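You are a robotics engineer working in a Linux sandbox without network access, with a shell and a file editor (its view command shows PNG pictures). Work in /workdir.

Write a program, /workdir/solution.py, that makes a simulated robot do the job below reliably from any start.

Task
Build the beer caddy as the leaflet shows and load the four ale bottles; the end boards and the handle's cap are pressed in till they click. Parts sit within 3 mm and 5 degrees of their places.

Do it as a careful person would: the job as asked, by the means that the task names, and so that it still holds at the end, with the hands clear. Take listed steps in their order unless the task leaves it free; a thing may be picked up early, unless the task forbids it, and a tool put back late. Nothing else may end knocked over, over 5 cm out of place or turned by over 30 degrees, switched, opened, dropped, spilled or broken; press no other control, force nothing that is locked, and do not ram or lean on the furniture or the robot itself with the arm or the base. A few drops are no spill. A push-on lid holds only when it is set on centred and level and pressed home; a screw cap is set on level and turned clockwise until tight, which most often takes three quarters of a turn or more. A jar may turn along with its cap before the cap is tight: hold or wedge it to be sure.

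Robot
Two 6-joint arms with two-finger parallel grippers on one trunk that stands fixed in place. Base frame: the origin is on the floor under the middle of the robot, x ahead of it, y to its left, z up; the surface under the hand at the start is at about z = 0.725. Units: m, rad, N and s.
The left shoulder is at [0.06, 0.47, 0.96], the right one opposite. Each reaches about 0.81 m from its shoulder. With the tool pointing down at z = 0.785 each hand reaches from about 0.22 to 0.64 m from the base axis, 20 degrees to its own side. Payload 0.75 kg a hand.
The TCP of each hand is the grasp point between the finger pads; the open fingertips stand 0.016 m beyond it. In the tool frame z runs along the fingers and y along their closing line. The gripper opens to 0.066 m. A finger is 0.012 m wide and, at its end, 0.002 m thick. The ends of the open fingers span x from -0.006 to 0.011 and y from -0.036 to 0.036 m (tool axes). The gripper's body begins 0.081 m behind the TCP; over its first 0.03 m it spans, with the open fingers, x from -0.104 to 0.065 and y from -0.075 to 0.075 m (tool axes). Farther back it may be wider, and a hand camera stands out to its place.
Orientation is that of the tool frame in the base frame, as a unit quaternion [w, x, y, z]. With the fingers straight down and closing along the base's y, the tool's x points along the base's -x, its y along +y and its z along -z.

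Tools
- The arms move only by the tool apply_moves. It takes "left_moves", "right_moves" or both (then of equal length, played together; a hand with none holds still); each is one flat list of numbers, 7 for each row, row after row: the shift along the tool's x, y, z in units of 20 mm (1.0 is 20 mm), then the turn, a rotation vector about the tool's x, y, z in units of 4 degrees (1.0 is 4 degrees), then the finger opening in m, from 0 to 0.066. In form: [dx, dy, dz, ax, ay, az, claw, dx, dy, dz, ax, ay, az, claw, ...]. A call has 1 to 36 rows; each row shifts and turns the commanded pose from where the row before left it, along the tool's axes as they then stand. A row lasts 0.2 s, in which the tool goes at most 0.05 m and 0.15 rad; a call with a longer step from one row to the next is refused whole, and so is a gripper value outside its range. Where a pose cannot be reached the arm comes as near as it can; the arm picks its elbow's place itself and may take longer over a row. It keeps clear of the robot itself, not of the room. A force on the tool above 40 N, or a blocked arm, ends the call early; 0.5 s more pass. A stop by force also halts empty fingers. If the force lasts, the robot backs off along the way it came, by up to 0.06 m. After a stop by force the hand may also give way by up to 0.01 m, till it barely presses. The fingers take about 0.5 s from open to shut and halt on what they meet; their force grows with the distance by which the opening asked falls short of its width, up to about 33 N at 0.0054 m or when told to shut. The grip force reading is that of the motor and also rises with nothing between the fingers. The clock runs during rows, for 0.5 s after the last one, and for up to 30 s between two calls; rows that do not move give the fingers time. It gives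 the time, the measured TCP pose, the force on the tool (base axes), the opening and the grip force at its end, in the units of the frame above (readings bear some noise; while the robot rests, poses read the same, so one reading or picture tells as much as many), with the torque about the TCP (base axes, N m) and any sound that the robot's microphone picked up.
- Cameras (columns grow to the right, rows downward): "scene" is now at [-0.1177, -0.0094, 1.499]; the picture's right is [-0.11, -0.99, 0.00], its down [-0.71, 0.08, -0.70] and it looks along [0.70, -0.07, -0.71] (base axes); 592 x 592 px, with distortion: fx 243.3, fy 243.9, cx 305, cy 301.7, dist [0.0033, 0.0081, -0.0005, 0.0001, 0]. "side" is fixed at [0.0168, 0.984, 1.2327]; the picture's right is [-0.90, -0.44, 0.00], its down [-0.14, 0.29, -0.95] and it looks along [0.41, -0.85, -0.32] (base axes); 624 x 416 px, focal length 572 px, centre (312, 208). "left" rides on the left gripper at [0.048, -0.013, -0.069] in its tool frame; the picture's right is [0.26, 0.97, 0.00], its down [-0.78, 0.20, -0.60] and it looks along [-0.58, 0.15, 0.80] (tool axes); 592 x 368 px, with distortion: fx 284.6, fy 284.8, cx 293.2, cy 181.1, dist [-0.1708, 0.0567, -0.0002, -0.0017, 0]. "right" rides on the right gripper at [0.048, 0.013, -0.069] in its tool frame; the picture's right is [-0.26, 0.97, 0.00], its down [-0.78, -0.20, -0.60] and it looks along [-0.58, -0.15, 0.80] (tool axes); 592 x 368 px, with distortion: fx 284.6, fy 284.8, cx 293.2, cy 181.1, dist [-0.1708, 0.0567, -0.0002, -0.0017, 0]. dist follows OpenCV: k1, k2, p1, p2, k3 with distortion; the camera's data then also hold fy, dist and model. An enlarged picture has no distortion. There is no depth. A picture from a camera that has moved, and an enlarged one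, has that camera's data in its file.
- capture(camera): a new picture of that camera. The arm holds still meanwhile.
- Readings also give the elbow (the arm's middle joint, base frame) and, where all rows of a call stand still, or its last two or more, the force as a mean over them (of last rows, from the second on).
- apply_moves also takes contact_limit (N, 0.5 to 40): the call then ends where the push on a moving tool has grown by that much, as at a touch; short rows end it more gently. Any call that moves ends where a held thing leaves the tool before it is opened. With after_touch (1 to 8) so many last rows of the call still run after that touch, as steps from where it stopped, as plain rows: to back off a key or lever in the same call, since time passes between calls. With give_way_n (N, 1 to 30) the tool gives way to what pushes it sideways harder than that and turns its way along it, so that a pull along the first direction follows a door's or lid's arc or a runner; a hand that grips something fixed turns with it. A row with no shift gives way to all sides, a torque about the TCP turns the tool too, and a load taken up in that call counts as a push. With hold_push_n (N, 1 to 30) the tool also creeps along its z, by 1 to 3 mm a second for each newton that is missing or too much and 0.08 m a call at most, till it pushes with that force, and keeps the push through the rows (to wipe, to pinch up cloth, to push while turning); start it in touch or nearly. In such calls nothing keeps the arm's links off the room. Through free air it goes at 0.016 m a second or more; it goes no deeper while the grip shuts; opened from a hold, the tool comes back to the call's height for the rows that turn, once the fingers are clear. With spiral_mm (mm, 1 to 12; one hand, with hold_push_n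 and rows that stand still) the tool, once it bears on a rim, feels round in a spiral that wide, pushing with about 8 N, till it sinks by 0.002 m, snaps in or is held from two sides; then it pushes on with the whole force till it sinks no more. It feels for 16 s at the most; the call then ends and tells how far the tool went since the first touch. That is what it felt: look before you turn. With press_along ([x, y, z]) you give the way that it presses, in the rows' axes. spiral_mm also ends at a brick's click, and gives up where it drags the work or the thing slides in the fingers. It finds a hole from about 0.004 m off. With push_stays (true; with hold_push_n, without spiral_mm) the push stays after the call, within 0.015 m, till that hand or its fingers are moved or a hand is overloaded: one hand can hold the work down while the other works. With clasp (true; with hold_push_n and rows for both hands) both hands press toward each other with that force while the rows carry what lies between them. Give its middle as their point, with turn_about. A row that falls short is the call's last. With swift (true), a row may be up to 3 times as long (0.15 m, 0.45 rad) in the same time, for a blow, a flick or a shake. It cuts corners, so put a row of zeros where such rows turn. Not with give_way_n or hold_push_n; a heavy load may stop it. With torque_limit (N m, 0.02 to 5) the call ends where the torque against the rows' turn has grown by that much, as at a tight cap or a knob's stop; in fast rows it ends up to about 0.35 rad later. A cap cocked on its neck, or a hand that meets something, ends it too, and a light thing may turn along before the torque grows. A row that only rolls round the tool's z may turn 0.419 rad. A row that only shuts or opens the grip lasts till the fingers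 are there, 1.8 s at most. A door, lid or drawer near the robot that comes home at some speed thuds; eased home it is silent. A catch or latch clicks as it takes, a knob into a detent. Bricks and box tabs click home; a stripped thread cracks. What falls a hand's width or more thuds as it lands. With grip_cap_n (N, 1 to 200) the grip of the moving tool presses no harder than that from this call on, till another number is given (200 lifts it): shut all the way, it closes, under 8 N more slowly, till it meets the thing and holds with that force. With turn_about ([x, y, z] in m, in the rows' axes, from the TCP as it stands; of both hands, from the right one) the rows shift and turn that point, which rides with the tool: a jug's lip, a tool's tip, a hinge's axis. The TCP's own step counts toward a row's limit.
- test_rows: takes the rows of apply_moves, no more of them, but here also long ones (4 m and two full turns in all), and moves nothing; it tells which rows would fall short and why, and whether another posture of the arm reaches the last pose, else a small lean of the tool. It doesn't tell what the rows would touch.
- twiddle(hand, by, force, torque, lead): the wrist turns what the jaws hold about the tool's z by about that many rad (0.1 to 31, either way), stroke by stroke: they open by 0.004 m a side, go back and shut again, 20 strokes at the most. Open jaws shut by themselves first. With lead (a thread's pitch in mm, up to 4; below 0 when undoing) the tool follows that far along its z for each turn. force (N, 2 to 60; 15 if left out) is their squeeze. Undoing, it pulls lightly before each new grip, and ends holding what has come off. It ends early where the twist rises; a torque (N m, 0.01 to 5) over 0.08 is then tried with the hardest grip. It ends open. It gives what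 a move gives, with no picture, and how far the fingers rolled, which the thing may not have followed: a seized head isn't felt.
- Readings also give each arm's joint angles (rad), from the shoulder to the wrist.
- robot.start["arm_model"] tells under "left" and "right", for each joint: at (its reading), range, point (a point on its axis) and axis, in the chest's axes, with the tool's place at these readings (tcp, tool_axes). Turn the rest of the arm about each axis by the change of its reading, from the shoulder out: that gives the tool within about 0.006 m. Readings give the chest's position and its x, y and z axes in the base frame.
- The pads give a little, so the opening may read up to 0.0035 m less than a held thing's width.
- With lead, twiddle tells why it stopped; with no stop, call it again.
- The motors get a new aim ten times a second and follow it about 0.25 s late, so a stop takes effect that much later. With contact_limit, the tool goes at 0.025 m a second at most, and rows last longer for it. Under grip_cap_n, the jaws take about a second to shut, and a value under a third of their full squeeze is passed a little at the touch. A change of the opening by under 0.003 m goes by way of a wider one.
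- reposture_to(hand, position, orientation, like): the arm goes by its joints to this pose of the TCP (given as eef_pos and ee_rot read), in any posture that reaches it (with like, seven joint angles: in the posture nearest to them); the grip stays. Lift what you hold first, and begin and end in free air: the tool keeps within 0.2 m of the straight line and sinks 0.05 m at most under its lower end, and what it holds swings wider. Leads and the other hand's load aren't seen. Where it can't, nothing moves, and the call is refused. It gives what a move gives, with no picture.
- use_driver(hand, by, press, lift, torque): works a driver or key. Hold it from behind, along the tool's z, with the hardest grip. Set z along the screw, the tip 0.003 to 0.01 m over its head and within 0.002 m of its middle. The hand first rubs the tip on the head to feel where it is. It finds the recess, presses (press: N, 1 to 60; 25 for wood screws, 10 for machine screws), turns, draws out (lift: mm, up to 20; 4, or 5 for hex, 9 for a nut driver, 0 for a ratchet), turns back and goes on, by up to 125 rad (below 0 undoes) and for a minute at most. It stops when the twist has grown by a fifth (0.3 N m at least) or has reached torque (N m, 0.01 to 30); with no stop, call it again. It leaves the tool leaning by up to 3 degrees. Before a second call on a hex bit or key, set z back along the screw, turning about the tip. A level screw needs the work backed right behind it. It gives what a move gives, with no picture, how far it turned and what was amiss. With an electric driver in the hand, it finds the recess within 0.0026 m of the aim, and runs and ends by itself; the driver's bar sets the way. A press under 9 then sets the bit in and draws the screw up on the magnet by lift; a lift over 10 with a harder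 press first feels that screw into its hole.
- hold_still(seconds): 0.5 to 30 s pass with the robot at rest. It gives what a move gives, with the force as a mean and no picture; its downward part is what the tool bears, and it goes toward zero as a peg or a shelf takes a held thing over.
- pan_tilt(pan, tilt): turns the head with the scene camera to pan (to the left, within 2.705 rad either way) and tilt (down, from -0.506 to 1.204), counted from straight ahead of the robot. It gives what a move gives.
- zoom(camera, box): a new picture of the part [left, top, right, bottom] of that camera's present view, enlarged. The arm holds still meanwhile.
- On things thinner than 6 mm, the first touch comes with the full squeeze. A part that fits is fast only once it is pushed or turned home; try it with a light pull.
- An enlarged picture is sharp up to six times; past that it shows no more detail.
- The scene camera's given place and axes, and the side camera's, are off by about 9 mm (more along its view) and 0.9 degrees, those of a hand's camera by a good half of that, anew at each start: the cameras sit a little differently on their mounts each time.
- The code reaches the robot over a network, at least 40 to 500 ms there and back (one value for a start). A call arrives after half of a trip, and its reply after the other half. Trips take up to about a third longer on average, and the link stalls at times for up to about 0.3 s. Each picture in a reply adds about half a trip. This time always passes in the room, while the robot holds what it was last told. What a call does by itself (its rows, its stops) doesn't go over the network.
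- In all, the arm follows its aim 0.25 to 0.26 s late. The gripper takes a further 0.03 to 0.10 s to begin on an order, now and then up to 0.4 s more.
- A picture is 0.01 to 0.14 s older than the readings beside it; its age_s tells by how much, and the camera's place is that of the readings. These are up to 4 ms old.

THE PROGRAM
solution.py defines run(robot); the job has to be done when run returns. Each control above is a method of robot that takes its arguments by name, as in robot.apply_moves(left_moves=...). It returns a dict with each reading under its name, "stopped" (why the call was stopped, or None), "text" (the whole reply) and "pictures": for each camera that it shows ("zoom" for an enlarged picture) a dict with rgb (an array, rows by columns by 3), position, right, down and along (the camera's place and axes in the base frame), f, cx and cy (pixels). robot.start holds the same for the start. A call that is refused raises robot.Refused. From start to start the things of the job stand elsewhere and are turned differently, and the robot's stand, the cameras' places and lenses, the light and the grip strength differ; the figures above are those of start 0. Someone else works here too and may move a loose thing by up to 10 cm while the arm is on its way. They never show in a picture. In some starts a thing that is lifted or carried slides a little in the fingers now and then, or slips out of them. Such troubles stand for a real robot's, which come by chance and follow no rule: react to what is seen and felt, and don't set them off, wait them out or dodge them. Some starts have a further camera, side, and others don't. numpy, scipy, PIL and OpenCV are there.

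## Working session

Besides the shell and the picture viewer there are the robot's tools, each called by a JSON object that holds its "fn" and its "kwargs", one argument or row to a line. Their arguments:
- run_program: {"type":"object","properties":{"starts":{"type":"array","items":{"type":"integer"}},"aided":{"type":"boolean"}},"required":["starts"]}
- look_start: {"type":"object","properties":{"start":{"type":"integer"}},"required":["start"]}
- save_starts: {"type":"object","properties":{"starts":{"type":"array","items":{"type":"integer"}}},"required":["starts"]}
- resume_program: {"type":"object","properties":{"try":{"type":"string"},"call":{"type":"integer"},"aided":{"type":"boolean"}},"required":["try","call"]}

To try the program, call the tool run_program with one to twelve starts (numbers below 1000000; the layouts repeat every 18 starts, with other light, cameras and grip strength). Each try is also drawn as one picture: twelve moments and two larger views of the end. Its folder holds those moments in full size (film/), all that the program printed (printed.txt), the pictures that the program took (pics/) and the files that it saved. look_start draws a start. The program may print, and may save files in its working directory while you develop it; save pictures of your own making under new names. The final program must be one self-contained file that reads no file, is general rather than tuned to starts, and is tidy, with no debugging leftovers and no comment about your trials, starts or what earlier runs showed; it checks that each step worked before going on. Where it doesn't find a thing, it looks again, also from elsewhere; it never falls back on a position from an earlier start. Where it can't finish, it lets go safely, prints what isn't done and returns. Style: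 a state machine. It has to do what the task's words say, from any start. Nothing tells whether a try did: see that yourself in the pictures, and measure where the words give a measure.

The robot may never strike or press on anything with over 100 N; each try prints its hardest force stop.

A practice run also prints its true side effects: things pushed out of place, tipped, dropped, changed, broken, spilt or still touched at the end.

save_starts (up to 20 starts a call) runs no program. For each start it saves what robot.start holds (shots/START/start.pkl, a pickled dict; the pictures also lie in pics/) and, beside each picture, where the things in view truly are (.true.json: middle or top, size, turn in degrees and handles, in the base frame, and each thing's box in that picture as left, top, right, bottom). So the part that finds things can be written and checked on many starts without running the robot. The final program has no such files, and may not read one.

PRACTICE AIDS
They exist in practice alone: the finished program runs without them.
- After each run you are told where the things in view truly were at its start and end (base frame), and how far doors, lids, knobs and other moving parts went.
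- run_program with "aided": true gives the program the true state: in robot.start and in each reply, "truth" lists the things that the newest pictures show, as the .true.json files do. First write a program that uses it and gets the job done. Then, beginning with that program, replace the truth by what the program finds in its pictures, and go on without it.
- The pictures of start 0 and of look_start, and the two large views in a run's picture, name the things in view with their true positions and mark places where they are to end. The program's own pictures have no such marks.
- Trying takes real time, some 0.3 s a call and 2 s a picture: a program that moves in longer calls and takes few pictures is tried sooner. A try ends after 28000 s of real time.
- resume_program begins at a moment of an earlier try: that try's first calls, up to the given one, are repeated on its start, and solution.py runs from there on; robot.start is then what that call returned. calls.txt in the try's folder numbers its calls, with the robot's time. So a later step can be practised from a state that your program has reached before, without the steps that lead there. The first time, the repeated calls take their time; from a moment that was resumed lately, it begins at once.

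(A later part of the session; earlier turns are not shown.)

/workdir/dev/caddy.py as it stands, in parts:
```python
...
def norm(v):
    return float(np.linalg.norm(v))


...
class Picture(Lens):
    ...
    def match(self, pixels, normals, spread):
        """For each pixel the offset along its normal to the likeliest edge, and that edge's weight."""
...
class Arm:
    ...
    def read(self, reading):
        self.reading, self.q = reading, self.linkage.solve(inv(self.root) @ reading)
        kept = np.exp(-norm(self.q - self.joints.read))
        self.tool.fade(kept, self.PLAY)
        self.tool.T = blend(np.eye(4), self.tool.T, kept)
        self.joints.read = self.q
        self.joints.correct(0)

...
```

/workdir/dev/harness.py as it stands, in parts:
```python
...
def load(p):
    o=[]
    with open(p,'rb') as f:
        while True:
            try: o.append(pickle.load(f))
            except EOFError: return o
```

```bash
cd /workdir; grep -n -i -B1 -A16 'rack' src/b_shapes.py | cut -c1-150 | head -90; sed -n 1,48p src/i_plan.py; sed -n 94,240p src/i_plan.py
```

```text
150-
151:def rack_shape():
152-    shape = Shape()
153-    shape.outline(mirrored([(125.1, -98.5), (125.1, 98.5)]), X, Y, 3.05, 3.75 * Z)
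154-    shape.box((-125, 125), (-100, 100), (0, 8))
155-    for x, half, top in ((-40, 11, 23), (5, 11, 23), (52, 13, 40), (102, 13, 40)):
156-        shape.box((x - half, x + half), (-36, 36), (0, top))
157-    for y in (-50, 50):
158-        shape.box((-110, -80), (y - 6, y + 6), (0, 27))
159-    return shape
160-
161-
162-def handle_shape():
163-    shape = Shape(pitch=2.0)
164-    shape.limb(1, 8, 177, 8)
165-    shape.limb(182, 5.1, 190, 5.1)
166-    shape.limb(-9, 14.85, -1, 14.85)
167-    shape.ring(ZERO, 14.85, Z, True)
--
255-def room_shape(leeway):
256:    """The bench and, leeway farther off, what may stand round the kit; from the front edge before the rack."""
257-    shape = Shape()
258-    shape.solid(BENCH.corners / MM)
259-    shape.slab([(322, 0), (700, 0), (700, 215), (490, 215), (322, 8)], X, Z, 1200)
260-    shape.solid(SHELF.corners / MM)
261-    shape.box((350, 700), (-1200, 800), (330, 460))
262-    shape.box((45, 330), (130 + leeway, 800), (0, 47))
263-    shape.box((0, 330), (-1200, -580 - leeway), (0, 60))
264-    shape.box((215, 330), (-1200, -595 - leeway), (0, 132))
265-    return shape
266-
267-
268-def brink_shape():
269-    """A stretch of the bench's front edge; its balls fill the air before it, where nothing can stand."""
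270-    shape = block_shape((0, 20), (-200, 200), (-20, 0))
271-    shape.line((0, -200, 0), (0, 200, 0), Z)
272-    for x in (-30, -150):
--
276-
277:SHAPES = dict(brink=brink_shape(), base=base_shape(), board=board_shape(), slat=slat_shape(), rack=rack_shape(),
278-              handle=handle_shape(), cap=cap_shape(), bottle=bottle_shape())
279-WEIGHTS = dict(base=4.5, board=1.8, slat=0.4, handle=0.4, cap=0.1, bottle=5.0)
280:SYMMETRIES = dict(brink=turns(1), base=turns(2), board=turns(2), slat=turns(2), rack=turns(1),
281-                  handle=turns(24), cap=turns(24), bottle=turns(24))
282-GRIPPER = gripper_shape()
283-BENCH = block_shape((0, 700), (-1200, 800), (-100, 0))
284-SHELF = block_shape((338, 700), (-1200, 800), (280, 330))
285-ANYWHERE = block_shape((0, 700), (-1200, 800), (0, 220))
286-TRUNK = block_shape((-300, 175), (-700, 700), (0, 835))
287-FOREARM = block_shape((-32, 32), (-36, 36), (-330, 20))
288-
289-
290-def hidden(hulls, eye, points):
291-    """Which points lie behind one of the hulls, as seen from eye."""
292-    planes = np.vstack(hulls)
293-    starts = np.cumsum([0] + [len(hull) for hull in hulls[:-1]])
294-    slope = planes[:, :3] @ (points - eye).T
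295-    slope[np.abs(slope) < 1e-12] = 1e-12
296-    cut = -(planes[:, :3] @ eye + planes[:, 3] + 0.6 * MM)[:, None] / slope
# ---------------------------------------------------------------- grips and plans

LIFTS = dict(base=0.028, board=0.06, slat=0.045, handle=0.04, cap=0.03, bottle=0.03)


def for_at_most(seconds, items):
    """The items, for as long as the time to think about them lasts."""
    deadline = time.process_time() + seconds
    return itertools.takewhile(lambda _: time.process_time() < deadline, items)


@dataclasses.dataclass
class Grips:
    """Tool poses on a part, what each costs, the part's width there, and how far to open and stand back."""
    poses: np.ndarray
    costs: np.ndarray
    width: float
    opening: float
    back: float
    makeshift: bool = False

    def only(self, chosen):
        return dataclasses.replace(self, poses=self.poses[chosen], costs=self.costs[chosen])

    def spun(self, spins):
        poses = (spins[:, None] @ self.poses).reshape(-1, 4, 4)
        return dataclasses.replace(self, poses=poses, costs=np.tile(self.costs, len(spins)))

    def swept(self, grip):
        """Balls round the open hand on its way to a grip."""
        hand = hand_balls(self.opening)
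        return np.vstack([moved(hand, grip @ shift(-back * Z)) for back in (0, self.back / 2, self.back)])


def pinches(name, width, opening, closings, down, spots, tilts, cost, reach=0, back=40, makeshift=False):
    """Grips at each spot, with the tool tilted about the closing line, either way round."""
    poses, costs = [], []
    for closing, spot, tilt, flip in itertools.product(closings, spots, tilts, (1, -1)):
        along = rot(tilt * DEG * closing) @ down
        axes = np.array([np.cross(flip * closing, along), flip * closing, along])
        poses.append(pose(axes.T, np.array(spot) * MM) @ shift((-2.7 * MM, 0, -reach * MM)))
        costs.append(cost(*spot, abs(tilt)))
    grips = Grips(np.array(poses), np.array(costs), width * MM, opening * MM, back * MM, makeshift)
    if name is None:
        return grips
    return grips.only(Obstacles(SHAPES[name].hulls).gaps(np.array([*map(grips.swept, poses)])).min(1) > 1.5 * MM)


    kind: Grips
    grip: np.ndarray
    at: np.ndarray

    def posture(self, offset=ZERO):
        return self.arm.posture(shift(offset) @ self.at @ self.grip)


@dataclasses.dataclass
class Plan:
    """One hold, or two with a handover between them, and the seat that the last one gets to."""
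    cost: float
    holds: list
    seat: np.ndarray


class Planner:
    """Finds the holds that take one part from where it is to a berth."""

    HANDOVER_COST = 1.5

    def __init__(self, scene, part, berth, lift=ZERO, ignore=(), agreed=()):
        self.scene, self.part, self.berth = scene, part, berth
        self.lift, self.agreed, self.holder = lift, agreed, scene.holder(part)
        self.obstacles, self.surroundings = (scene.obstacles(ignore=[*scene.family(part), *ignore], leeway=leeway)
                                             for leeway in (0, 0.006 if self.holder else 0.014))

    def strain(self, arm, berth, grips):
        """How awkward each grip is at each seat and on the way in; infinite where it can't be done."""
        hand = hand_balls(grips.opening)
        tools = [berth.world(berth.seats, offset)[:, None] @ grips.poses for offset in berth.entry]
        weights = [[WEIGHTS[self.part.name]]] * len(tools) + [[0], [0]]
        tools += [tools[-1] @ shift(-back * Z) for back in (grips.back / 2, grips.back)]
        postures = arm.posture(np.reshape(tools, (len(tools), -1, 4, 4)))
        slack = arm.linkage.slack(postures, np.array(weights)).min(0)
        least_slack, least_gap = (0, -5 * MM) if arm is self.holder else (0.03, -3 * MM * grips.makeshift)
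        least_gap -= self.scene.squeeze
        gaps = np.where((slack > least_slack) & (np.ptp(postures, axis=0).max(1) < 1.5), 1.0, -1.0)
        obstacles = self.surroundings if berth.host else self.obstacles
        for some in postures:
            alive = gaps > least_gap
            gaps[alive] = np.minimum(gaps[alive], arm.clearance(some[alive], obstacles, hand))
        costs = (8 * np.maximum(0.55 - slack, 0) ** 2 + 15 * np.maximum(0.2 - slack, 0)
                 + 0.15 * np.abs(postures[0, :, 3]) + 2 * np.maximum(1 - gaps / 0.02, 0) ** 2
                 + 5 * sum(np.abs(postures - q).max(2).min(0) < 0.3 for q in arm.stopped_in))
        return np.where(gaps > least_gap, costs, np.inf).reshape(len(berth.seats), -1)

    def easiest(self, arms, grips):
        """The easiest hold on the part at the berth."""
        costs = np.array([self.strain(arm, self.berth, grips) for arm in arms]) + grips.costs
        if np.isinf(costs.min()):
            raise DeadEnd(f"no hand can get at the {self.part.name}")
        arm, seat, grip = np.unravel_index(costs.argmin(), costs.shape)
        return Hold(arms[arm], grips, grips.poses[grip], self.berth.seats[seat])

    def takings(self, arm, grips):
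        """The poses of the part, the grips that the arm can take on it and the cost of each pair."""
        if self.holder:
            poses, grips = self.part.world()[None], dataclasses.replace(grips.only([0]), poses=inv(self.part.T)[None])
            costs = np.full((1, 1), 0 if arm is self.holder else np.inf)
        else:
            poses = self.part.world() @ SYMMETRIES[self.part.name]
            costs = 0.7 * self.strain(arm, Berth(None, poses, [self.lift, ZERO]), grips) + grips.costs
        usable = np.isfinite(costs).any(0)
        return poses, grips.only(usable), costs[:, usable]

    def passable(self, hold, goal, offset=ZERO):
        hand = np.vstack([hand_balls(hold.kind.width), moved(self.part.shape.balls, inv(hold.grip))])
        ends = hold.posture(offset), hold.arm.posture(goal @ hold.grip)
        return Route(hold.arm, ends, self.obstacles, hand, self.part).find()

    def transit(self, arm, starts, goals, grips):
        """What it costs to carry the part from each start to each goal with each grip."""
        change = arm.posture(starts[:, None] @ grips.poses)[:, None] - arm.posture(goals[:, None] @ grips.poses)
        rolls = np.abs([change[..., 3], change[..., 3] + change[..., 5]])
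        return 0.1 * np.linalg.norm(change, axis=3) + 5 * np.maximum(rolls.max(0) - 3, 0)

    def direct(self, arm, poses, grips, taking):
        """The plans in which the arm does it all; with a makeshift grip they are the last resort."""
        seats = self.berth.seats
        costs = (taking[:, None] + self.transit(arm, poses, self.berth.gate(seats), grips)
                 + 1.5 * self.strain(arm, self.berth, grips) + 10 * grips.makeshift)
        for grip, cost in zip(grips.poses, np.moveaxis(costs, 2, 0)):
            start, seat = np.unravel_index(cost.argmin(), cost.shape)
            yield Plan(cost.min(), [Hold(arm, grips, grip, poses[start])], seats[seat])

    def meetings(self):
        """Poses of the part in free air between the arms, with the one agreed on in an earlier plan."""
        random, shape = self.scene.belief.random, self.part.shape
        upright, roll = self.berth.world(self.berth.seats[0])[:3, :3], 1.3 * Y * (self.part.name == "slat")
        axes = [rot(random.uniform(0, 2 * np.pi) * Z) @ upright @ rot(random.uniform(-1, 1) * roll) for _ in range(300)]
        places = random.uniform((0.22, -0.06, 0.9), (0.38, 0.06, 1.06), (300, 3))
        poses = poses_of(axes, places) @ shift(-shape.middle())
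        room = self.obstacles.gaps(np.array([moved(shape.balls, T) for T in poses])).min(1)
        roomiest = poses[np.argsort(-np.minimum(room, 0.04), kind="stable")[:100]]
        return Berth(None, np.array([*self.agreed, *roomiest]), [ZERO])

    def relayed(self, giver, poses, grips, taking):
        """The best plans in which the giver hands the part to the other arm."""
        taker, meeting, seats, plans = self.scene.other(giver), self.meetings(), self.berth.seats, []
        seconds = GRIPS[self.part.name].spun(SYMMETRIES[self.part.name][::6])
        putting = 1.5 * self.strain(taker, self.berth, seconds) + 2 * seconds.costs
        usable = np.isfinite(putting).any(0)
        if not usable.any():
            return plans
        seconds = seconds.only(usable)
        giving = (taking[:, None] + self.transit(giver, poses, meeting.seats, grips)
                  + 0.5 * self.strain(giver, meeting, grips))
        getting = (putting[:, None, usable] + self.transit(taker, self.berth.gate(seats), meeting.seats, seconds)
                   + 0.5 * self.strain(taker, meeting, seconds))
        passing = giving.min(0)[:, :, None] + getting.min(0)[:, None]
        costs = passing.min(0) + self.HANDOVER_COST
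        for depth, least in ((0, 0.025), (-0.04, 0.06), (-0.1, 0.09)):
            costs[cdist(grips.poses @ [0, 0, depth, 1], seconds.poses @ [0, 0, depth, 1]) < least] = np.inf
        for first, second in zip(*np.unravel_index(np.argsort(costs, None)[:400], costs.shape)):
            if np.isinf(costs[first, second]) or len(plans) == 20:
                break
            gap = ball_gap(grips.swept(grips.poses[first]), seconds.swept(seconds.poses[second]))
            if gap > 0.006:
                place = passing[:, first, second].argmin()
                holds = [Hold(giver, grips, grips.poses[first], poses[giving[:, place, first].argmin()]),
                         Hold(taker, seconds, seconds.poses[second], meeting.seats[place])]
                plans.append(Plan(costs[first, second] + 100 * max(0.016 - gap, 0), holds,
                                  seats[getting[:, place, second].argmin()]))
        return plans

    def workable(self, plans):
        """The cheapest of the plans that has a free way."""
        for plan in for_at_most(12, sorted(plans, key=lambda plan: plan.cost)[:4]):
            goals = [hold.at for hold in plan.holds[1:]] + [self.berth.gate(plan.seat)]
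            offsets = ZERO if self.holder else self.lift, ZERO
            if np.isfinite(plan.cost) and all(map(self.passable, plan.holds, goals, offsets)):
                return plan
        return None

    def best(self, grips):
        takings = [(arm, *self.takings(arm, grips)) for arm in self.scene.arms]
        takings = [taking for taking in takings if taking[-1].size]
        directs = [plan for taking in takings for plan in self.direct(*taking)]
        easy = self.workable([plan for plan in directs if plan.cost < 2 * self.HANDOVER_COST])
        if easy:
            return easy
        relays = [plan for taking in takings for plan in self.relayed(*taking)]
        groups = sorted((directs, relays), key=lambda plans: min((plan.cost for plan in plans), default=0))
        return self.workable(groups[0]) or self.workable(groups[1])
```

```bash
cd /workdir/dev; cat > a_.py <<'E'
from harness import *
import glob
for run,a,b in (('049_start143',186,196),):
    d=glob.glob('/workdir/runs/%s*'%run)[0]; L={l[0]:l for l in load(d+'/log.pkl')}
    for k in range(a,b):
        l=L[k]; r=l[3]
        print(k,l[1],{x:r.get(x) for x in ('left_eef_pos','left_ee_rot','left_ft_force','left_wrist_torque','left_gripper_width','heard','stopped')} if l[1]!='zoom' else '')
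        for t in r.get('truth') or []:
            if 'rack' in t['name'] or 'board' in t['name']: print('     ',t['name'],t['centre'],t.get('yaw'),t.get('tilt'))
E
python3 a_.py; ls /workdir/runs/049_start143/film | head -20
```

```text
186 apply_moves {'left_eef_pos': [0.4678, 0.2433, 0.9149], 'left_ee_rot': [0.241, 0.583, 0.711, -0.31], 'left_ft_force': [-2.5, -0.6, 1.5], 'left_wrist_torque': [-0.01, 0.03, 0.02], 'left_gripper_width': 0.0281, 'heard': None, 'stopped': None}
      caddy end board [0.337, -0.112, 0.838] -90.0 0
      caddy end board [0.483, 0.182, 0.837] -4.0 0
      parts rack [0.381, 0.19, 0.745] -94.0 0
187 apply_moves {'left_eef_pos': [0.4823, 0.2375, 0.9073], 'left_ee_rot': [0.254, 0.691, 0.626, -0.256], 'left_ft_force': [-1.8, 0.1, 0.1], 'left_wrist_torque': [-0.01, 0.06, 0.05], 'left_gripper_width': 0.0281, 'heard': None, 'stopped': None}
      caddy end board [0.337, -0.112, 0.838] -90.0 0
      caddy end board [0.483, 0.182, 0.837] -4.0 0
      parts rack [0.381, 0.19, 0.745] -94.0 0
188 apply_moves {'left_eef_pos': [0.4819, 0.2357, 0.9023], 'left_ee_rot': [0.25, 0.695, 0.623, -0.257], 'left_ft_force': [-0.5, -0.1, -1.4], 'left_wrist_torque': [0.01, -0.01, 0.02], 'left_gripper_width': 0.0281, 'heard': None, 'stopped': None}
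      caddy end board [0.337, -0.112, 0.838] -90.0 0
      caddy end board [0.483, 0.182, 0.837] -4.0 0
      parts rack [0.381, 0.19, 0.745] -94.0 0
189 zoom 
      caddy end board [0.337, -0.112, 0.838] -90.0 0
      caddy end board [0.483, 0.182, 0.837] -4.0 0
      parts rack [0.381, 0.19, 0.745] -94.0 0
190 apply_moves {'left_eef_pos': [0.4761, 0.1778, 0.8472], 'left_ee_rot': [0.251, 0.695, 0.623, -0.258], 'left_ft_force': [-0.5, 0.5, -0.3], 'left_wrist_torque': [0.03, -0.04, 0.01], 'left_gripper_width': 0.0281, 'heard': None, 'stopped': None}
      caddy end board [0.337, -0.112, 0.838] -90.0 0
      caddy end board [0.483, 0.182, 0.837] -4.0 0
      parts rack [0.381, 0.19, 0.745] -94.0 0
191 apply_moves {'left_eef_pos': [0.4759, 0.1776, 0.8473], 'left_ee_rot': [0.251, 0.697, 0.62, -0.257], 'left_ft_force': [0.7, -0.3, 0.1], 'left_wrist_torque': [0.0, 0.06, 0.06], 'left_gripper_width': 0.0115, 'heard': None, 'stopped': None}
      caddy end board [0.337, -0.112, 0.838] -90.0 0
      caddy end board [0.482, 0.182, 0.837] -5.0 0
      parts rack [0.381, 0.19, 0.745] -94.0 0
192 apply_moves {'left_eef_pos': [0.4778, 0.1769, 0.9038], 'left_ee_rot': [0.25, 0.696, 0.623, -0.256], 'left_ft_force': [1.4, -1.2, -2.7], 'left_wrist_torque': [-0.03, -0.02, -0.02], 'left_gripper_width': 0.0118, 'heard': None, 'stopped': None}
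      caddy end board [0.337, -0.112, 0.838] -90.0 0
      caddy end board [0.483, 0.183, 0.839] -5.0 0
      parts rack [0.381, 0.19, 0.745] -94.0 0
193 zoom 
      caddy end board [0.337, -0.112, 0.838] -90.0 0
      caddy end board [0.483, 0.183, 0.839] -5.0 0
      parts rack [0.381, 0.19, 0.745] -94.0 0
194 apply_moves {'left_eef_pos': [0.3665, 0.0786, 0.982], 'left_ee_rot': [0.381, 0.288, 0.873, -0.097], 'left_ft_force': [-0.5, 0.0, -3.3], 'left_wrist_torque': [0.25, -0.04, -0.05], 'left_gripper_width': 0.012, 'heard': None, 'stopped': None}
      caddy end board [0.373, -0.164, 0.838] -74.0 0
      caddy end board [0.375, 0.094, 0.906] 58.0 4
      parts rack [0.331, 0.011, 0.794] -33.0 15
195 apply_moves {'left_eef_pos': [0.3545, 0.0441, 0.9404], 'left_ee_rot': [0.43, 0.031, 0.902, -0.019], 'left_ft_force': [-1.2, 14.5, 23.7], 'left_wrist_torque': [0.12, 0.49, -1.5], 'left_gripper_width': 0.0163, 'heard': None, 'stopped': None}
      caddy end board [0.386, -0.169, 0.838] -70.0 0
      caddy end board [0.353, 0.068, 0.869] 76.0 9
      parts rack [0.318, -0.018, 0.767] -14.0 0
00_0s.png
01_28s.png
02_62s.png
03_87s.png
04_117s.png
05_150s.png
06_202s.png
07_257s.png
08_321s.png
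09_410s.png
10_513s.png
11_610s.png
```

```bash
cd /workdir; python3 - <<'E'
import glob,re,collections
S=collections.defaultdict(list)
for d in sorted(glob.glob('runs/04[3-9]_*')):
    try: L=open(d+'/log.txt').read().split('\n')
    except: continue
    st=None
    for i,l in enumerate(L):
        m=re.match(r'([A-Z_]+) call',l)
        if m: st=m[1]
        if st=='GRASP' and l.startswith('  grip') and ' 0 ->' in l and L[i+1].strip().startswith('see'):
            w=L[i+1].split()
            sh=[x for x in w if '/z' in x]
            S[w[3]].append((d[5:],w[1],w[4],sh,float(w[-4]),float(w[-2])))
for k,v in S.items():
    print(k,len(v),'NO:',sum(x[2]=='NO' for x in v), 'n', sorted(int(x[3][0].split('/')[1]) for x in v)[::max(len(v)//8,1)], 'best', sorted(max(float(s[:4]) for s in x[3]) for x in v)[:12])
    for x in v:
        if x[2]=='NO' or x[4]>5: print('    ',x)
E
```

```text
base 35 NO: 0 n [187, 205, 214, 230, 232, 234, 242, 246, 264] best [0.9, 0.91, 0.91, 0.92, 0.93, 0.93, 0.93, 0.93, 0.93, 0.93, 0.94, 0.94]
board 69 NO: 2 n [39, 75, 82, 92, 99, 107, 119, 131, 152] best [0.59, 0.66, 0.74, 0.78, 0.84, 0.85, 0.85, 0.85, 0.85, 0.85, 0.86, 0.86]
     ('045_start100', '153', 'NO', ['0.63/76/z2', '0.66/62/z4', '0.60/53/z1'], 0.0, 0.0)
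     ('045_start100', '189', 'ok', ['0.87/99/z3'], 6.0, 6.3)
     ('045_start103', '186', 'ok', ['0.75/64/z3', '0.75/101/z3', '0.78/53/z2'], 6.6, 4.0)
     ('045_start99', '155', 'ok', ['0.83/111/z3', '0.86/101/z2'], 7.0, 6.2)
     ('046_start119', '197', 'ok', ['0.67/97/z4', '0.74/94/z4', '0.70/98/z2'], 10.0, 7.3)
     ('047_start111', '177', 'ok', ['0.84/106/z2'], 5.1, 3.0)
     ('048_start132', '136', 'ok', ['0.84/66/z3', '0.79/66/z3', '0.92/82/z2'], 7.6, 6.2)
     ('049_start137', '166', 'ok', ['0.81/79/z3', '0.89/80/z3'], 5.3, 3.5)
     ('049_start138', '206', 'ok', ['0.85/80/z3'], 5.9, 3.4)
     ('049_start143', '193', 'NO', ['0.59/39/z2', '0.54/54/z2', '0.39/52/z2'], 0.0, 0.0)
     ('049_start147', '91', 'ok', ['0.89/90/z3'], 6.1, 5.1)
     ('049_start152', '118', 'ok', ['0.89/91/z3'], 5.1, 5.9)
     ('049_start158', '175', 'ok', ['0.85/105/z3'], 5.6, 3.4)
slat 66 NO: 0 n [23, 41, 48, 55, 61, 78, 88, 107, 136] best [0.83, 0.88, 0.88, 0.89, 0.89, 0.89, 0.89, 0.9, 0.9, 0.91, 0.91, 0.91]
     ('046_start119', '253', 'ok', ['0.80/52/z4', '0.83/50/z4'], 8.5, 2.2)
handle 33 NO: 0 n [98, 112, 116, 122, 258, 259, 263, 263, 265] best [0.81, 0.82, 0.82, 0.83, 0.83, 0.84, 0.85, 0.85, 0.87, 0.88, 0.9, 0.9]
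     ('046_start119', '368', 'ok', ['0.83/116/z4'], 6.5, 2.6)
     ('048_start133', '316', 'ok', ['0.95/258/z2'], 6.7, 4.7)
bottle 165 NO: 0 n [31, 34, 40, 56, 61, 77, 80, 97, 120] best [0.67, 0.68, 0.7, 0.71, 0.71, 0.72, 0.73, 0.73, 0.74, 0.74, 0.75, 0.75]
     ('044_start96', '502', 'ok', ['0.62/31/z2', '0.79/32/z3'], 7.4, 3.8)
     ('045_start103', '630', 'ok', ['0.71/55/z2'], 7.3, 3.5)
     ('045_start99', '353', 'ok', ['0.59/78/z2', '0.52/80/z3', '0.80/80/z3'], 21.0, 0.1)
     ('048_start127', '446', 'ok', ['0.80/55/z2'], 5.2, 2.4)
     ('048_start136', '590', 'ok', ['0.87/61/z3'], 8.6, 3.5)
     ('049_start137', '69', 'ok', ['0.87/59/z2'], 5.9, 2.8)
     ('049_start139', '527', 'ok', ['0.82/75/z4'], 7.0, 1.5)
     ('049_start148', '692', 'ok', ['0.87/55/z2'], 5.6, 2.2)
     ('049_start149', '450', 'ok', ['0.89/37/z2'], 5.1, 2.5)
cap 39 NO: 0 n [52, 59, 62, 77, 82, 85, 87, 88, 92, 94] best [0.75, 0.76, 0.77, 0.78, 0.78, 0.79, 0.79, 0.8, 0.81, 0.82, 0.82, 0.84]
```

```bash
cd /workdir/dev; cat > a_.py <<'E'
from harness import *
import glob
# for every logged grasp: how far did the part truly rise against the tool
for d in sorted(glob.glob('/workdir/runs/04[0-9]_*')):
    if not os.path.exists(d+'/log.pkl'): continue
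    try: L={l[0]:l for l in load(d+'/log.pkl')}
    except Exception as e: continue
    T=open(d+'/log.txt').read().split('\n'); st=None
    for i,l in enumerate(T):
        m=re.match(r'([A-Z_]+) call',l)
        if m: st=m[1]; head=l
        if st=='GRASP' and l.startswith('  grip') and ' 0 ->' in l:
            side,n=l.split()[1],int(l.split()[2])
            if n+1 not in L or not L[n][3].get('truth') or not L[n+1][3].get('truth'): continue
            a,b=L[n][3],L[n+1][3]
            if side+'_eef_pos' not in b: continue
            p0,p1=np.array(a[side+'_eef_pos']),np.array(b[side+'_eef_pos'])
            if p1[2]-p0[2]<0.015: continue
            best=0;rk=0
            for t in a['truth']:
                c=[u for u in b['truth'] if u['name']==t['name']]
                if not c or 'centre' not in t: continue
                u=min(c,key=lambda u:norm((np.array(u['centre'])-t['centre'])*[1,1,.1]))
                if 'rack' in t['name']: rk=np.array(u['centre'])-t['centre']
                else: best=max(best,u['centre'][2]-t['centre'][2])
            if p1[2]-p0[2]-best>0.006 or norm(rk)>0.0025: print(d[14:],n,head[22:60],'tool',round((p1[2]-p0[2])*1e3),'part',round(best*1e3),'rack',np.round(rk*1e3),'w',b[side+'_gripper_width'],b['stopped'] and b['stopped'][:30],'|',T[i+1].strip()[:90])
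E
python3 a_.py
```

```text
045_start100 151 pu 18 the right end board l[  2   0 16 tool 59 part 39 rack [0. 0. 0.] w 0.0118 None | see 153 left board NO 0.63/76/z2 0.66/62/z4 0.60/53/z1 moved 0.0 mm 0.0 deg
045_start103 94 u 16 the base r[ 0  0 30] z[ 0.1  0.1  tool 31 part 0 rack [0. 0. 0.] w 0.0 stopped in row 10 (right hand) | !! call 95 t 228.3 stopped in row 10 (right hand): the held thing left the tool; the comma
045_start103 184 pu 24 the left end board l[ 40   0 114 tool 54 part 40 rack [0. 0. 0.] w 0.0113 None | see 186 left board ok 0.75/64/z3 0.75/101/z3 0.78/53/z2 moved 6.6 mm 4.0 deg
045_start99 351 pu 40 aside bottle r[  0   1 190] z[ 0 tool 25 part 7 rack 0.0 w 0.0267 None | see 353 right bottle ok 0.59/78/z2 0.52/80/z3 0.80/80/z3 moved 21.0 mm 0.1 deg
045_start99 417 pu 47 the back left bottle r[  0  -6 1 tool 36 part 0 rack 0.0 w 0.0 stopped in row 10 (right hand) | !! call 418 t 985.6 stopped in row 10 (right hand): the held thing left the tool; the comm
046_start119 195 pu 34 the left end board l[ 40   0 114 tool 56 part 28 rack [0. 0. 0.] w 0.0113 None | see 197 left board ok 0.67/97/z4 0.74/94/z4 0.70/98/z2 moved 10.0 mm 7.3 deg
046_start119 251 pu 40 the back slat l[  0 -18  34] z[  tool 31 part 29 rack [-19.  10.  22.] w 0.007 None | see 253 left slat ok 0.80/52/z4 0.83/50/z4 moved 8.5 mm 2.2 deg
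047_start124 676 cpu 105 the front right bottle r[  0   tool 38 part 0 rack 0.0 w 0.0 None | GRASP: the bottle has left the fingers
048_start133 314 pu 38 the handle l[ 0  5 -5] z[ 0.  -0 tool 38 part 31 rack [0. 0. 0.] w 0.0283 None | see 316 left handle ok 0.95/258/z2 moved 6.7 mm 4.7 deg
049_start137 311 pu 36 the handle l[ 0  5 -5] z[ 0.  -0 tool 40 part 0 rack [0. 0. 0.] w 0.0 stopped in row 12 (left hand): | !! call 312 t 643.2 stopped in row 12 (left hand): the held thing left the tool; the comma
049_start138 99 u 18 the base r[ 0  0 30] z[ 0.1  0.1  tool 31 part 0 rack [0. 0. 0.] w 0.0 stopped in row 10 (right hand) | !! call 100 t 239.8 stopped in row 10 (right hand): the held thing left the tool; the comm
049_start139 283 pu 35 the front slat l[ 0  3 33] z[ 0. tool 41 part 42 rack [-3.  1.  0.] w 0.0072 None | see 285 left slat ok 0.95/83/z1 moved 1.7 mm 1.0 deg
049_start139 525 cpu 60 the front left bottle r[  0   0 tool 25 part 18 rack 0.0 w 0.0255 None | see 527 right bottle ok 0.82/75/z4 moved 7.0 mm 1.5 deg
049_start141 226 pu 33 the left end board l[  2   0 120 tool 56 part 49 rack [0. 0. 0.] w 0.0115 None | see 228 left board ok 0.94/40/z1 moved 1.9 mm 1.6 deg
049_start143 101 u 17 the base r[ 0  0 30] z[ 0.1  0.1  tool 31 part 0 rack [0. 0. 0.] w 0.0 stopped in row 10 (right hand) | !! call 102 t 251.9 stopped in row 10 (right hand): the held thing left the tool; the comm
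049_start143 191 pu 25 the left end board l[  2   0 120 tool 56 part 2 rack [0. 0. 0.] w 0.0118 None | see 193 left board NO 0.59/39/z2 0.54/54/z2 0.39/52/z2 moved 0.0 mm 0.0 deg
```

```bash
cd /workdir; awk '/^GRASP.*the handle /{f=1} f' runs/049_start147/log.txt | cut -c1-175 | sed 's/  */ /g' | head -95
```

```text
GRASP call 281 t 588 cpu 35 the handle l[ 0 4 -4] z[-0. -0.2 -1. ][ 0.3 0.4 2.2 0.3 0.5 -1.6]
 see 286 left handle ok 0.94/266/z0 moved 0.2 mm 0.1 deg
 grip left 288 0 -> 28.3
 see 290 left handle ok 0.94/263/z0 moved 1.2 mm 0.2 deg
PLAN call 290 t 612 cpu 35 the handle 
CARRY call 290 t 612 cpu 35 the handle 
FIT call 291 t 614 cpu 35 the handle 
 see 293 right base ok 0.94/1289/z2 moved 0.5 mm 0.1 deg
 see 293 right handle ok 0.60/238/z2 0.60/251/z2 0.90/252/z1 moved 14.7 mm 9.3 deg
 see 294 left base NO 0.53/89/z2 0.52/95/z2 moved 0.0 mm 0.0 deg
 see 294 left handle ok 0.53/257/z2 0.77/261/z9 moved 14.2 mm 8.9 deg
 see 295 side base ok 0.84/973/z3 0.84/973/z2 moved 0.8 mm 0.0 deg
 see 295 side handle ok 0.89/126/z1 moved 0.5 mm 0.1 deg
 watch 295 off [ 2.5 218.6 -1.9] rot [-0.1 0.2 -0.2] doubt [0.4 0.7 0.6] caddy [354.8 3.6] -1.1
 see 299 right base ok 0.94/1339/z2 moved 0.3 mm 0.0 deg
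 see 299 right handle ok 0.60/234/z1 0.60/229/z3 0.59/222/z2 0.79/219/z3 moved 40.2 mm 4.6 deg
 see 300 left base NO 0.53/222/z2 0.53/222/z1 moved 0.0 mm 0.0 deg
 see 300 left handle ok 0.79/262/z7 0.80/263/z7 moved 39.2 mm 3.8 deg
 see 301 side base ok 0.85/979/z1 moved 0.1 mm 0.0 deg
 see 301 side handle ok 0.72/136/z1 0.74/138/z1 moved 0.8 mm 0.5 deg
 watch 301 off [ 0.7 201.9 -5.6] rot [-5.8 -0.1 0.3] doubt [0.8 2.2 1. ] caddy [354.8 3.6] -1.1
 see 303 right base ok 0.95/1335/z1 moved 0.1 mm 0.0 deg
 see 303 right handle ok 0.60/233/z1 0.61/229/z2 0.69/224/z2 0.77/246/z4 moved 49.7 mm 15.2 deg
 see 304 left base NO 0.52/251/z1 0.52/251/z1 moved 0.0 mm 0.0 deg
 see 304 left handle NO 0.28/156/z4 0.29/137/z6 moved 0.0 mm 0.0 deg
 see 305 side base ok 0.85/974/z1 moved 0.1 mm 0.0 deg
 see 305 side handle NO 0.23/194/z2 0.21/195/z2 moved 0.0 mm 0.0 deg
 watch 305 off [-18. 253.3 2.1] rot [-20.3 -0.4 -7.3] doubt [0.4 2.1 5.2] caddy [354.8 3.6] -1.1
 see 308 right base ok 0.25/1329/z2 0.22/1295/z1 0.90/1089/z6 moved 33.7 mm 6.8 deg
 see 308 right handle ok 0.49/219/z2 0.65/244/z5 0.37/254/z5 0.37/247/z2 moved 5.3 mm 6.1 deg
 see 309 left base NO 0.42/216/z1 0.43/216/z1 moved 0.0 mm 0.0 deg
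 see 309 left handle NO 0.38/149/z2 0.34/143/z3 moved 0.0 mm 0.0 deg
 see 310 side base ok 0.88/1047/z1 moved 0.3 mm 0.0 deg
 see 310 side handle NO 0.18/191/z4 0.19/194/z3 moved 0.0 mm 0.0 deg
 watch 310 off [-32.5 227.5 8.1] rot [-12.8 -1. 4.7] doubt [0.6 2.4 3.1] caddy [364.6 -28.5] -7.9
 see 313 right base ok 0.17/1123/z1 0.87/1044/z8 moved 16.2 mm 5.6 deg
 see 313 right handle NO 0.48/232/z2 0.53/248/z3 0.41/258/z3 0.41/230/z3 moved 0.0 mm 0.0 deg
 see 314 left base NO 0.49/203/z1 0.47/202/z1 0.38/205/z2 moved 0.0 mm 0.0 deg
 see 314 left handle NO 0.22/128/z4 0.53/150/z4 0.63/143/z2 moved 0.0 mm 0.0 deg
 see 315 side base ok 0.91/1021/z2 moved 0.1 mm 0.0 deg
 see 315 side handle NO 0.40/234/z2 0.43/236/z2 0.38/236/z1 moved 0.0 mm 0.0 deg
FIT: the handle isn't seen where it was
RECOVER call 315 t 657 cpu 41 the handle 
 see 316 left handle ok 0.61/144/z2 0.60/116/z3 0.64/131/z2 moved 5.5 mm 2.5 deg
 see 318 right handle NO 0.29/234/z1 0.26/232/z2 0.43/235/z3 0.29/192/z4 moved 0.0 mm 0.0 deg
 see 320 right base ok 0.93/1099/z2 moved 0.8 mm 0.1 deg
PLAN call 320 t 669 cpu 42 the handle 
CARRY call 320 t 669 cpu 42 the handle 
FIT call 322 t 678 cpu 42 the handle 
 see 324 right base ok 0.34/931/z4 0.91/951/z3 moved 6.0 mm 2.5 deg
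 see 324 right handle ok 0.80/217/z4 moved 2.1 mm 6.6 deg
 see 325 left base NO 0.24/109/z1 0.18/107/z0 moved 0.0 mm 0.0 deg
 see 325 left handle NO 0.52/130/z5 0.58/131/z3 moved 0.0 mm 0.0 deg
 see 326 side base ok 0.86/1154/z2 moved 0.7 mm 0.0 deg
 see 326 side handle NO 0.42/242/z2 0.40/246/z2 moved 0.0 mm 0.0 deg
 watch 326 off [ -4.8 217.1 -8. ] rot [5.1 0.5 6.7] doubt [1.4 2.4 1.9] caddy [380.7 -38.8] -16.1
 see 331 right base ok 0.88/904/z5 moved 2.0 mm 0.7 deg
 see 331 right handle ok 0.69/217/z6 0.80/214/z2 0.80/214/z1 moved 0.7 mm 3.9 deg
 see 332 left base NO 0.45/111/z1 0.45/112/z1 moved 0.0 mm 0.0 deg
 see 332 left handle NO 0.48/122/z6 0.52/125/z4 moved 0.0 mm 0.0 deg
 see 333 side base ok 0.89/1133/z2 moved 0.3 mm 0.0 deg
 see 333 side handle NO 0.42/218/z3 0.40/210/z4 moved 0.0 mm 0.0 deg
 watch 333 off [ -1.5 202.1 -6.3] rot [-3.6 0.3 2.6] doubt [1.5 2.1 2.6] caddy [382.4 -39.9] -16.7
 see 335 right base ok 0.91/882/z3 moved 1.1 mm 0.5 deg
 see 335 right handle ok 0.76/221/z3 0.79/214/z2 0.79/212/z1 moved 2.0 mm 3.5 deg
 see 336 left base NO 0.44/105/z1 0.45/105/z1 moved 0.0 mm 0.0 deg
 see 336 left handle NO 0.29/113/z5 0.46/122/z5 moved 0.0 mm 0.0 deg
 see 337 side base ok 0.88/1142/z1 moved 0.2 mm 0.0 deg
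 see 337 side handle NO 0.36/222/z4 0.39/207/z2 moved 0.0 mm 0.0 deg
 watch 337 off [ -0.6 199.3 -5.6] rot [-3.8 0.1 1.8] doubt [1.5 2.1 2.9] caddy [383.5 -39.8] -17.2
 see 339 right base ok 0.92/872/z3 moved 1.2 mm 0.5 deg
 see 339 right handle ok 0.78/219/z2 0.76/213/z2 0.76/213/z1 moved 2.4 mm 2.5 deg
 see 340 left base NO 0.49/102/z1 0.50/102/z1 moved 0.0 mm 0.0 deg
 see 340 left handle NO 0.45/109/z3 0.42/123/z3 moved 0.0 mm 0.0 deg
 see 341 side base ok 0.88/1155/z1 moved 0.1 mm 0.0 deg
 see 341 side handle NO 0.35/204/z2 0.36/202/z1 moved 0.0 mm 0.0 deg
 watch 341 off [ -0.2 200.1 -4.9] rot [-4.6 0.1 1.4] doubt [1.3 1.7 2.7] caddy [384.7 -39.4] -17.7
 see 343 right base ok 0.95/869/z1 moved 0.2 mm 0.0 deg
 see 343 right handle ok 0.80/216/z2 moved 1.6 mm 1.8 deg
 see 344 left base NO 0.43/93/z1 0.44/95/z1 moved 0.0 mm 0.0 deg
 see 344 left handle NO 0.40/113/z4 0.41/137/z5 moved 0.0 mm 0.0 deg
 see 345 side base ok 0.87/1168/z1 moved 0.1 mm 0.0 deg
 see 345 side handle NO 0.35/205/z3 0.35/213/z3 moved 0.0 mm 0.0 deg
 watch 345 off [ 0.2 199.5 -5.4] rot [-5. 0.1 0.5] doubt [1.2 1.6 2.5] caddy [384.6 -39.5] -17.7
 see 347 right base ok 0.92/875/z1 moved 0.5 mm 0.2 deg
 see 347 right handle ok 0.77/197/z1 0.76/200/z1 0.66/203/z2 moved 1.7 mm 1.3 deg
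 see 348 left base NO 0.55/95/z1 0.61/96/z1 moved 0.0 mm 0.0 deg
 see 348 left handle NO 0.37/124/z3 0.43/134/z5 moved 0.0 mm 0.0 deg
 see 349 side base ok 0.87/1154/z1 moved 0.2 mm 0.0 deg
 see 349 side handle NO 0.38/191/z2 0.39/190/z1 moved 0.0 mm 0.0 deg
 watch 349 off [ -0. 183.3 -3.7] rot [-5.6 0.3 0.9] doubt [1.2 1.6 2.4] caddy [385.3 -39.4] -17.9
 hook 351 [0.01 0. 3.06] [0.01 0. 0.66]
 see 352 right base ok 0.90/855/z3 moved 1.2 mm 0.5 deg
 see 352 right handle ok 0.79/213/z1 0.80/213/z1 0.81/213/z0 moved 2.2 mm 0.7 deg
 see 353 left base NO 0.60/81/z2 0.64/89/z1 moved 0.0 mm 0.0 deg
```

```bash
cd /workdir/dev; python3 tr.py 049_start147 225 300 | cut -c1-200 | head -40
```

```text
227 off [0.2 0.1 1.9] [-0.1 0.1 2.1] rot [-0.1 -0. -0.1]  true [0 0 1] 0 F [0.8, -0.5, -1.5]
wiggle 0.1 3.5 1.0 231 off [-0.4 -0.4 0.2] [-0.3 -0.4 -0.6] rot [0.3 0.2 0. ]  true [ 0  0 -1] 0 F [2.6, -1.3, -0.3]
GRASP call 239 t 512 cpu 31 the front slat l[ 0 -3 34] z[ 0. -0. -1.][ 0.5  0.7  1.6 -0.   0.9 -1.1]
253 off [-0.1 -4. 70.6] [-0.3 -4. 72.6] rot [-0.7 0.1 -0.1]  true [ 0 -3 71] 1 F [-0.1, -0.2, 0.2]
257 off [-0.4 -0.4 45.6] [ 0. -0.4 46. ] rot [-0.1 0. 0.2]  true [ 0  0 46] 0 F [-0.2, -0.5, -1.2]
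261 off [-0.7 2. 34.5] [-1.1 2. 34.1] rot [ 0.1 0.2 -0.2]  true [ 0  2 34] 0 F [0.7, 0.3, -1.1]
265 off [-0.7 0.1 17.7] [-0.2 0.1 15.8] rot [ 0.7 -0. 0.2]  true [ 0  0 16] 1 F [-0.4, 1.2, -0.3]
wiggle 15.7 2.5 1.0 269 off [-0.6 -0.3 11.9] [-0.6 -0.3 12.2] rot [-0.1 0.2 0. ]  true [ 0  1 12] 0 F [0.6, -1.3, -0.5]
273 off [-0.3 0.1 -0.1] [ 0.1 0.1 -0.3] rot [ 0.1 -0. 0.1]  true [1 1 0] 0 F [0.4, -1.9, -0.5]
GRASP call 281 t 588 cpu 35 the handle l[ 0  4 -4] z[-0.  -0.2 -1. ][ 0.3  0.4  2.2  0.3  0.5 -1.6]
295 off [ 2.5 218.6 -1.9] rot [-0.1 0.2 -0.2]  true [  6 217  -4] 90 F [1.4, -0.6, -0.4]
```

```bash
cd /workdir; python3 - <<'E'
import glob,re,collections
S=collections.defaultdict(list); B=[]
for d in sorted(glob.glob('runs/04[3-9]_*')):
    try: L=open(d+'/log.txt').read().split('\n')
    except: continue
    st=None; holder=None; cur=[]
    for i,l in enumerate(L):
        m=re.match(r'([A-Z_]+) call',l)
        if m: st=m[1]; cur=[]
        if l.startswith('  grip') and ' 0 ->' in l: holder=l.split()[1]
        if st in('FIT','HAND_OVER','RECOVER') and l.strip().startswith('see'):
            w=l.split()
            if w[3]!='base':
                sh=[x for x in w if '/z' in x]
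                if st=='FIT': S[w[3],'own' if w[2]==holder else 'other' if w[2] in('left','right') else 'fixed'].append((d[14:],int(w[1]),w[4],sh))
                if w[4]=='ok' and (float(w[-4])>9 or float(w[-2])>9) and d[14:] not in('147','143'): B.append((d[14:],st,holder,re.sub(' +',' ',l)))
for k,v in sorted(S.items()):
    no=[x for x in v if x[2]=='NO']
    print(k,len(v),'NO',len(no),dict(collections.Counter(x[0] for x in no)))
for b in B: print(*b)
E
```

```text
('board', 'fixed') 300 NO 6 {'119': 1, '111': 4, '143': 1}
('board', 'other') 300 NO 2 {'119': 1, '143': 1}
('board', 'own') 300 NO 1 {'143': 1}
('bottle', 'fixed') 770 NO 16 {'99': 6, '107': 1, '108': 2, '119': 6, '111': 1}
('bottle', 'other') 719 NO 0 {}
('bottle', 'own') 770 NO 7 {'99': 2, '148': 3, '158': 2}
('cap', 'fixed') 107 NO 15 {'96': 1, '99': 1, '119': 1, '111': 1, '124': 2, '126': 2, '135': 2, '137': 2, '149': 2, '152': 1}
('cap', 'other') 79 NO 0 {}
('cap', 'own') 122 NO 0 {}
('handle', 'fixed') 304 NO 29 {'102': 2, '119': 3, '113': 1, '147': 23}
('handle', 'other') 304 NO 4 {'147': 3, '148': 1}
('handle', 'own') 304 NO 24 {'113': 1, '147': 23}
('slat', 'fixed') 478 NO 4 {'126': 3, '136': 1}
('slat', 'other') 478 NO 0 {}
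('slat', 'own') 478 NO 0 {}
90 RECOVER left  see 187 left board ok 0.59/200/z2 0.65/188/z2 0.78/203/z2 moved 11.5 mm 8.7 deg
90 RECOVER left  see 226 left board ok 0.58/164/z2 0.67/161/z2 0.77/161/z3 moved 9.4 mm 19.4 deg
93 RECOVER left  see 328 left handle ok 0.61/202/z4 0.59/209/z4 0.63/201/z4 moved 41.7 mm 4.4 deg
93 RECOVER left  see 336 left handle ok 0.19/240/z2 0.62/202/z7 0.70/220/z3 moved 23.3 mm 7.9 deg
93 FIT left  see 407 scene handle ok 0.72/111/z1 0.76/111/z1 0.82/107/z2 moved 12.3 mm 7.3 deg
95 FIT left  see 220 scene slat ok 0.73/162/z1 0.71/164/z1 0.84/181/z3 moved 11.1 mm 16.5 deg
95 RECOVER left  see 222 left slat ok 0.82/32/z3 moved 11.3 mm 14.0 deg
95 FIT left  see 248 scene slat ok 0.72/175/z1 0.72/170/z1 0.83/167/z2 moved 8.7 mm 13.5 deg
95 FIT left  see 280 scene slat ok 0.79/139/z1 0.78/144/z1 0.88/166/z2 moved 9.6 mm 9.6 deg
95 RECOVER left  see 284 right slat ok 0.91/157/z2 moved 10.3 mm 1.7 deg
95 RECOVER left  see 429 left handle ok 0.73/255/z9 0.73/258/z8 0.76/237/z7 moved 87.0 mm 6.9 deg
96 FIT left  see 378 right handle ok 0.75/246/z4 0.78/247/z4 0.82/241/z2 moved 10.0 mm 5.8 deg
96 FIT left  see 379 left handle ok 0.42/119/z3 0.71/119/z4 0.82/115/z1 moved 9.9 mm 6.0 deg
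96 FIT left  see 383 right handle ok 0.69/237/z3 0.75/235/z3 0.82/227/z2 moved 13.9 mm 8.8 deg
96 FIT left  see 384 left handle ok 0.60/118/z6 0.67/117/z5 0.75/115/z2 moved 13.5 mm 8.5 deg
96 FIT left  see 387 right handle ok 0.73/214/z3 0.79/214/z3 0.87/203/z3 moved 18.0 mm 10.8 deg
96 FIT left  see 388 left handle ok 0.39/121/z7 0.64/118/z6 0.79/116/z3 moved 17.5 mm 10.7 deg
96 FIT left  see 413 right handle ok 0.73/66/z1 0.75/65/z1 0.83/66/z1 moved 10.9 mm 5.9 deg
96 FIT left  see 414 left handle ok 0.71/106/z3 0.75/103/z2 0.82/104/z1 moved 11.0 mm 5.8 deg
96 FIT right  see 441 right cap ok 0.67/81/z3 0.69/83/z3 0.77/72/z3 moved 3.7 mm 14.1 deg
100 FIT left  see 157 right board ok 0.81/244/z7 0.84/244/z6 0.90/245/z3 moved 19.6 mm 0.3 deg
100 RECOVER right  see 607 right bottle ok 0.71/180/z5 moved 49.8 mm 0.6 deg
100 FIT right  see 622 left bottle ok 0.65/140/z1 0.60/140/z1 0.75/140/z2 moved 9.8 mm 3.0 deg
102 FIT left  see 336 right handle ok 0.61/229/z1 0.76/226/z3 0.93/213/z2 moved 13.5 mm 4.3 deg
102 FIT left  see 337 left handle ok 0.87/256/z6 moved 13.7 mm 4.6 deg
102 RECOVER right  see 601 right bottle ok 0.51/112/z3 0.49/123/z4 0.49/123/z3 moved 22.3 mm 10.0 deg
103 FIT left  see 190 right board ok 0.73/333/z7 0.77/333/z5 0.80/331/z3 moved 19.6 mm 7.5 deg
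103 FIT left  see 383 right handle ok 0.71/223/z0 0.79/221/z2 0.87/216/z2 moved 16.9 mm 6.0 deg
103 FIT left  see 384 left handle ok 0.83/217/z6 moved 16.6 mm 5.9 deg
103 RECOVER right  see 619 right bottle ok 0.63/181/z6 0.62/181/z6 0.64/181/z6 moved 56.5 mm 5.5 deg
103 FIT right  see 634 left bottle ok 0.67/115/z6 0.76/115/z4 moved 11.3 mm 2.9 deg
99 FIT right  see 382 left cap ok 0.64/84/z1 0.66/83/z1 0.89/72/z2 moved 0.4 mm 10.3 deg
99 RECOVER right  see 423 right bottle ok 0.72/163/z3 moved 34.9 mm 0.2 deg
99 FIT right  see 637 left bottle ok 0.70/146/z2 0.68/145/z1 0.82/147/z3 moved 12.2 mm 4.7 deg
106 HAND_OVER left  see 71 left bottle ok 0.37/112/z6 0.42/111/z6 0.59/113/z3 moved 15.9 mm 3.9 deg
106 HAND_OVER left  see 73 right bottle ok 0.38/170/z7 0.42/171/z6 0.61/172/z2 moved 15.0 mm 5.3 deg
106 HAND_OVER left  see 75 right bottle ok 0.63/34/z1 0.31/30/z2 0.75/30/z3 moved 19.7 mm 1.6 deg
108 FIT right  see 407 left bottle ok 0.65/112/z4 0.68/112/z3 0.72/112/z2 moved 9.1 mm 1.8 deg
119 FIT left  see 207 right board ok 0.22/308/z2 0.25/302/z4 0.83/337/z5 moved 30.5 mm 6.9 deg
119 FIT left  see 257 right slat ok 0.63/227/z2 0.65/228/z2 0.67/223/z3 moved 9.4 mm 1.6 deg
119 RECOVER left  see 273 right slat ok 0.75/128/z4 0.78/129/z5 0.85/120/z3 moved 23.4 mm 0.8 deg
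119 RECOVER right  see 762 right bottle ok 0.56/136/z3 0.58/125/z3 0.58/128/z2 moved 19.7 mm 8.4 deg
113 FIT right  see 72 side bottle ok 0.82/102/z2 moved 20.5 mm 1.2 deg
113 FIT left  see 315 right handle ok 0.67/225/z1 0.70/228/z1 0.70/229/z0 0.85/233/z2 moved 20.2 mm 3.0 deg
113 FIT left  see 316 left handle ok 0.37/127/z5 0.74/112/z6 moved 18.8 mm 2.5 deg
113 FIT left  see 324 right handle ok 0.70/203/z1 0.68/207/z0 0.81/207/z1 moved 10.3 mm 4.7 deg
113 FIT left  see 325 left handle ok 0.77/114/z5 0.80/113/z5 moved 10.5 mm 4.7 deg
113 FIT left  see 329 right handle ok 0.66/215/z2 0.70/213/z2 0.76/241/z2 0.80/245/z2 moved 16.0 mm 10.8 deg
113 FIT left  see 334 right handle ok 0.64/218/z5 0.69/216/z3 0.77/213/z2 moved 12.1 mm 5.0 deg
113 FIT left  see 335 left handle ok 0.40/111/z1 0.76/118/z7 moved 14.2 mm 0.5 deg
124 RECOVER right  see 681 right bottle ok 0.54/102/z4 0.63/102/z4 0.60/98/z4 moved 37.1 mm 3.2 deg
132 FIT right  see 557 left bottle ok 0.65/141/z2 0.67/141/z2 0.77/142/z3 moved 12.6 mm 3.0 deg
133 RECOVER right  see 420 right cap ok 0.73/74/z6 0.69/76/z5 0.66/80/z4 moved 47.0 mm 14.5 deg
135 FIT left  see 275 right handle ok 0.64/214/z1 0.64/211/z1 0.90/208/z1 moved 11.9 mm 5.4 deg
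135 FIT left  see 276 left handle ok 0.64/108/z6 0.69/109/z5 moved 11.2 mm 5.2 deg
136 FIT right  see 594 left bottle ok 0.63/150/z4 0.68/150/z3 0.73/150/z2 moved 9.7 mm 3.1 deg
137 RECOVER left  see 316 left handle ok 0.89/257/z4 moved 38.9 mm 0.9 deg
141 FIT left  see 379 right handle ok 0.63/215/z1 0.62/214/z1 0.91/203/z2 moved 12.8 mm 5.3 deg
141 FIT left  see 380 left handle ok 0.84/259/z6 moved 12.7 mm 5.2 deg
148 FIT left  see 399 right handle ok 0.62/214/z1 0.67/213/z1 0.78/213/z2 moved 14.9 mm 2.4 deg
148 FIT left  see 400 left handle ok 0.81/107/z4 moved 14.6 mm 1.9 deg
148 FIT left  see 411 right handle ok 0.70/122/z1 0.70/123/z1 0.86/113/z2 moved 15.0 mm 6.2 deg
148 FIT left  see 412 left handle ok 0.73/107/z7 0.77/98/z6 moved 14.6 mm 6.0 deg
148 FIT left  see 425 right handle ok 0.53/100/z2 0.61/100/z2 0.68/93/z2 0.75/94/z2 moved 17.2 mm 6.5 deg
148 FIT left  see 426 left handle ok 0.79/82/z5 0.79/82/z5 moved 16.4 mm 6.0 deg
151 FIT left  see 324 right handle ok 0.69/231/z2 0.70/224/z2 0.81/230/z2 moved 11.5 mm 4.7 deg
151 FIT left  see 325 left handle ok 0.84/263/z6 moved 11.2 mm 4.4 deg
```

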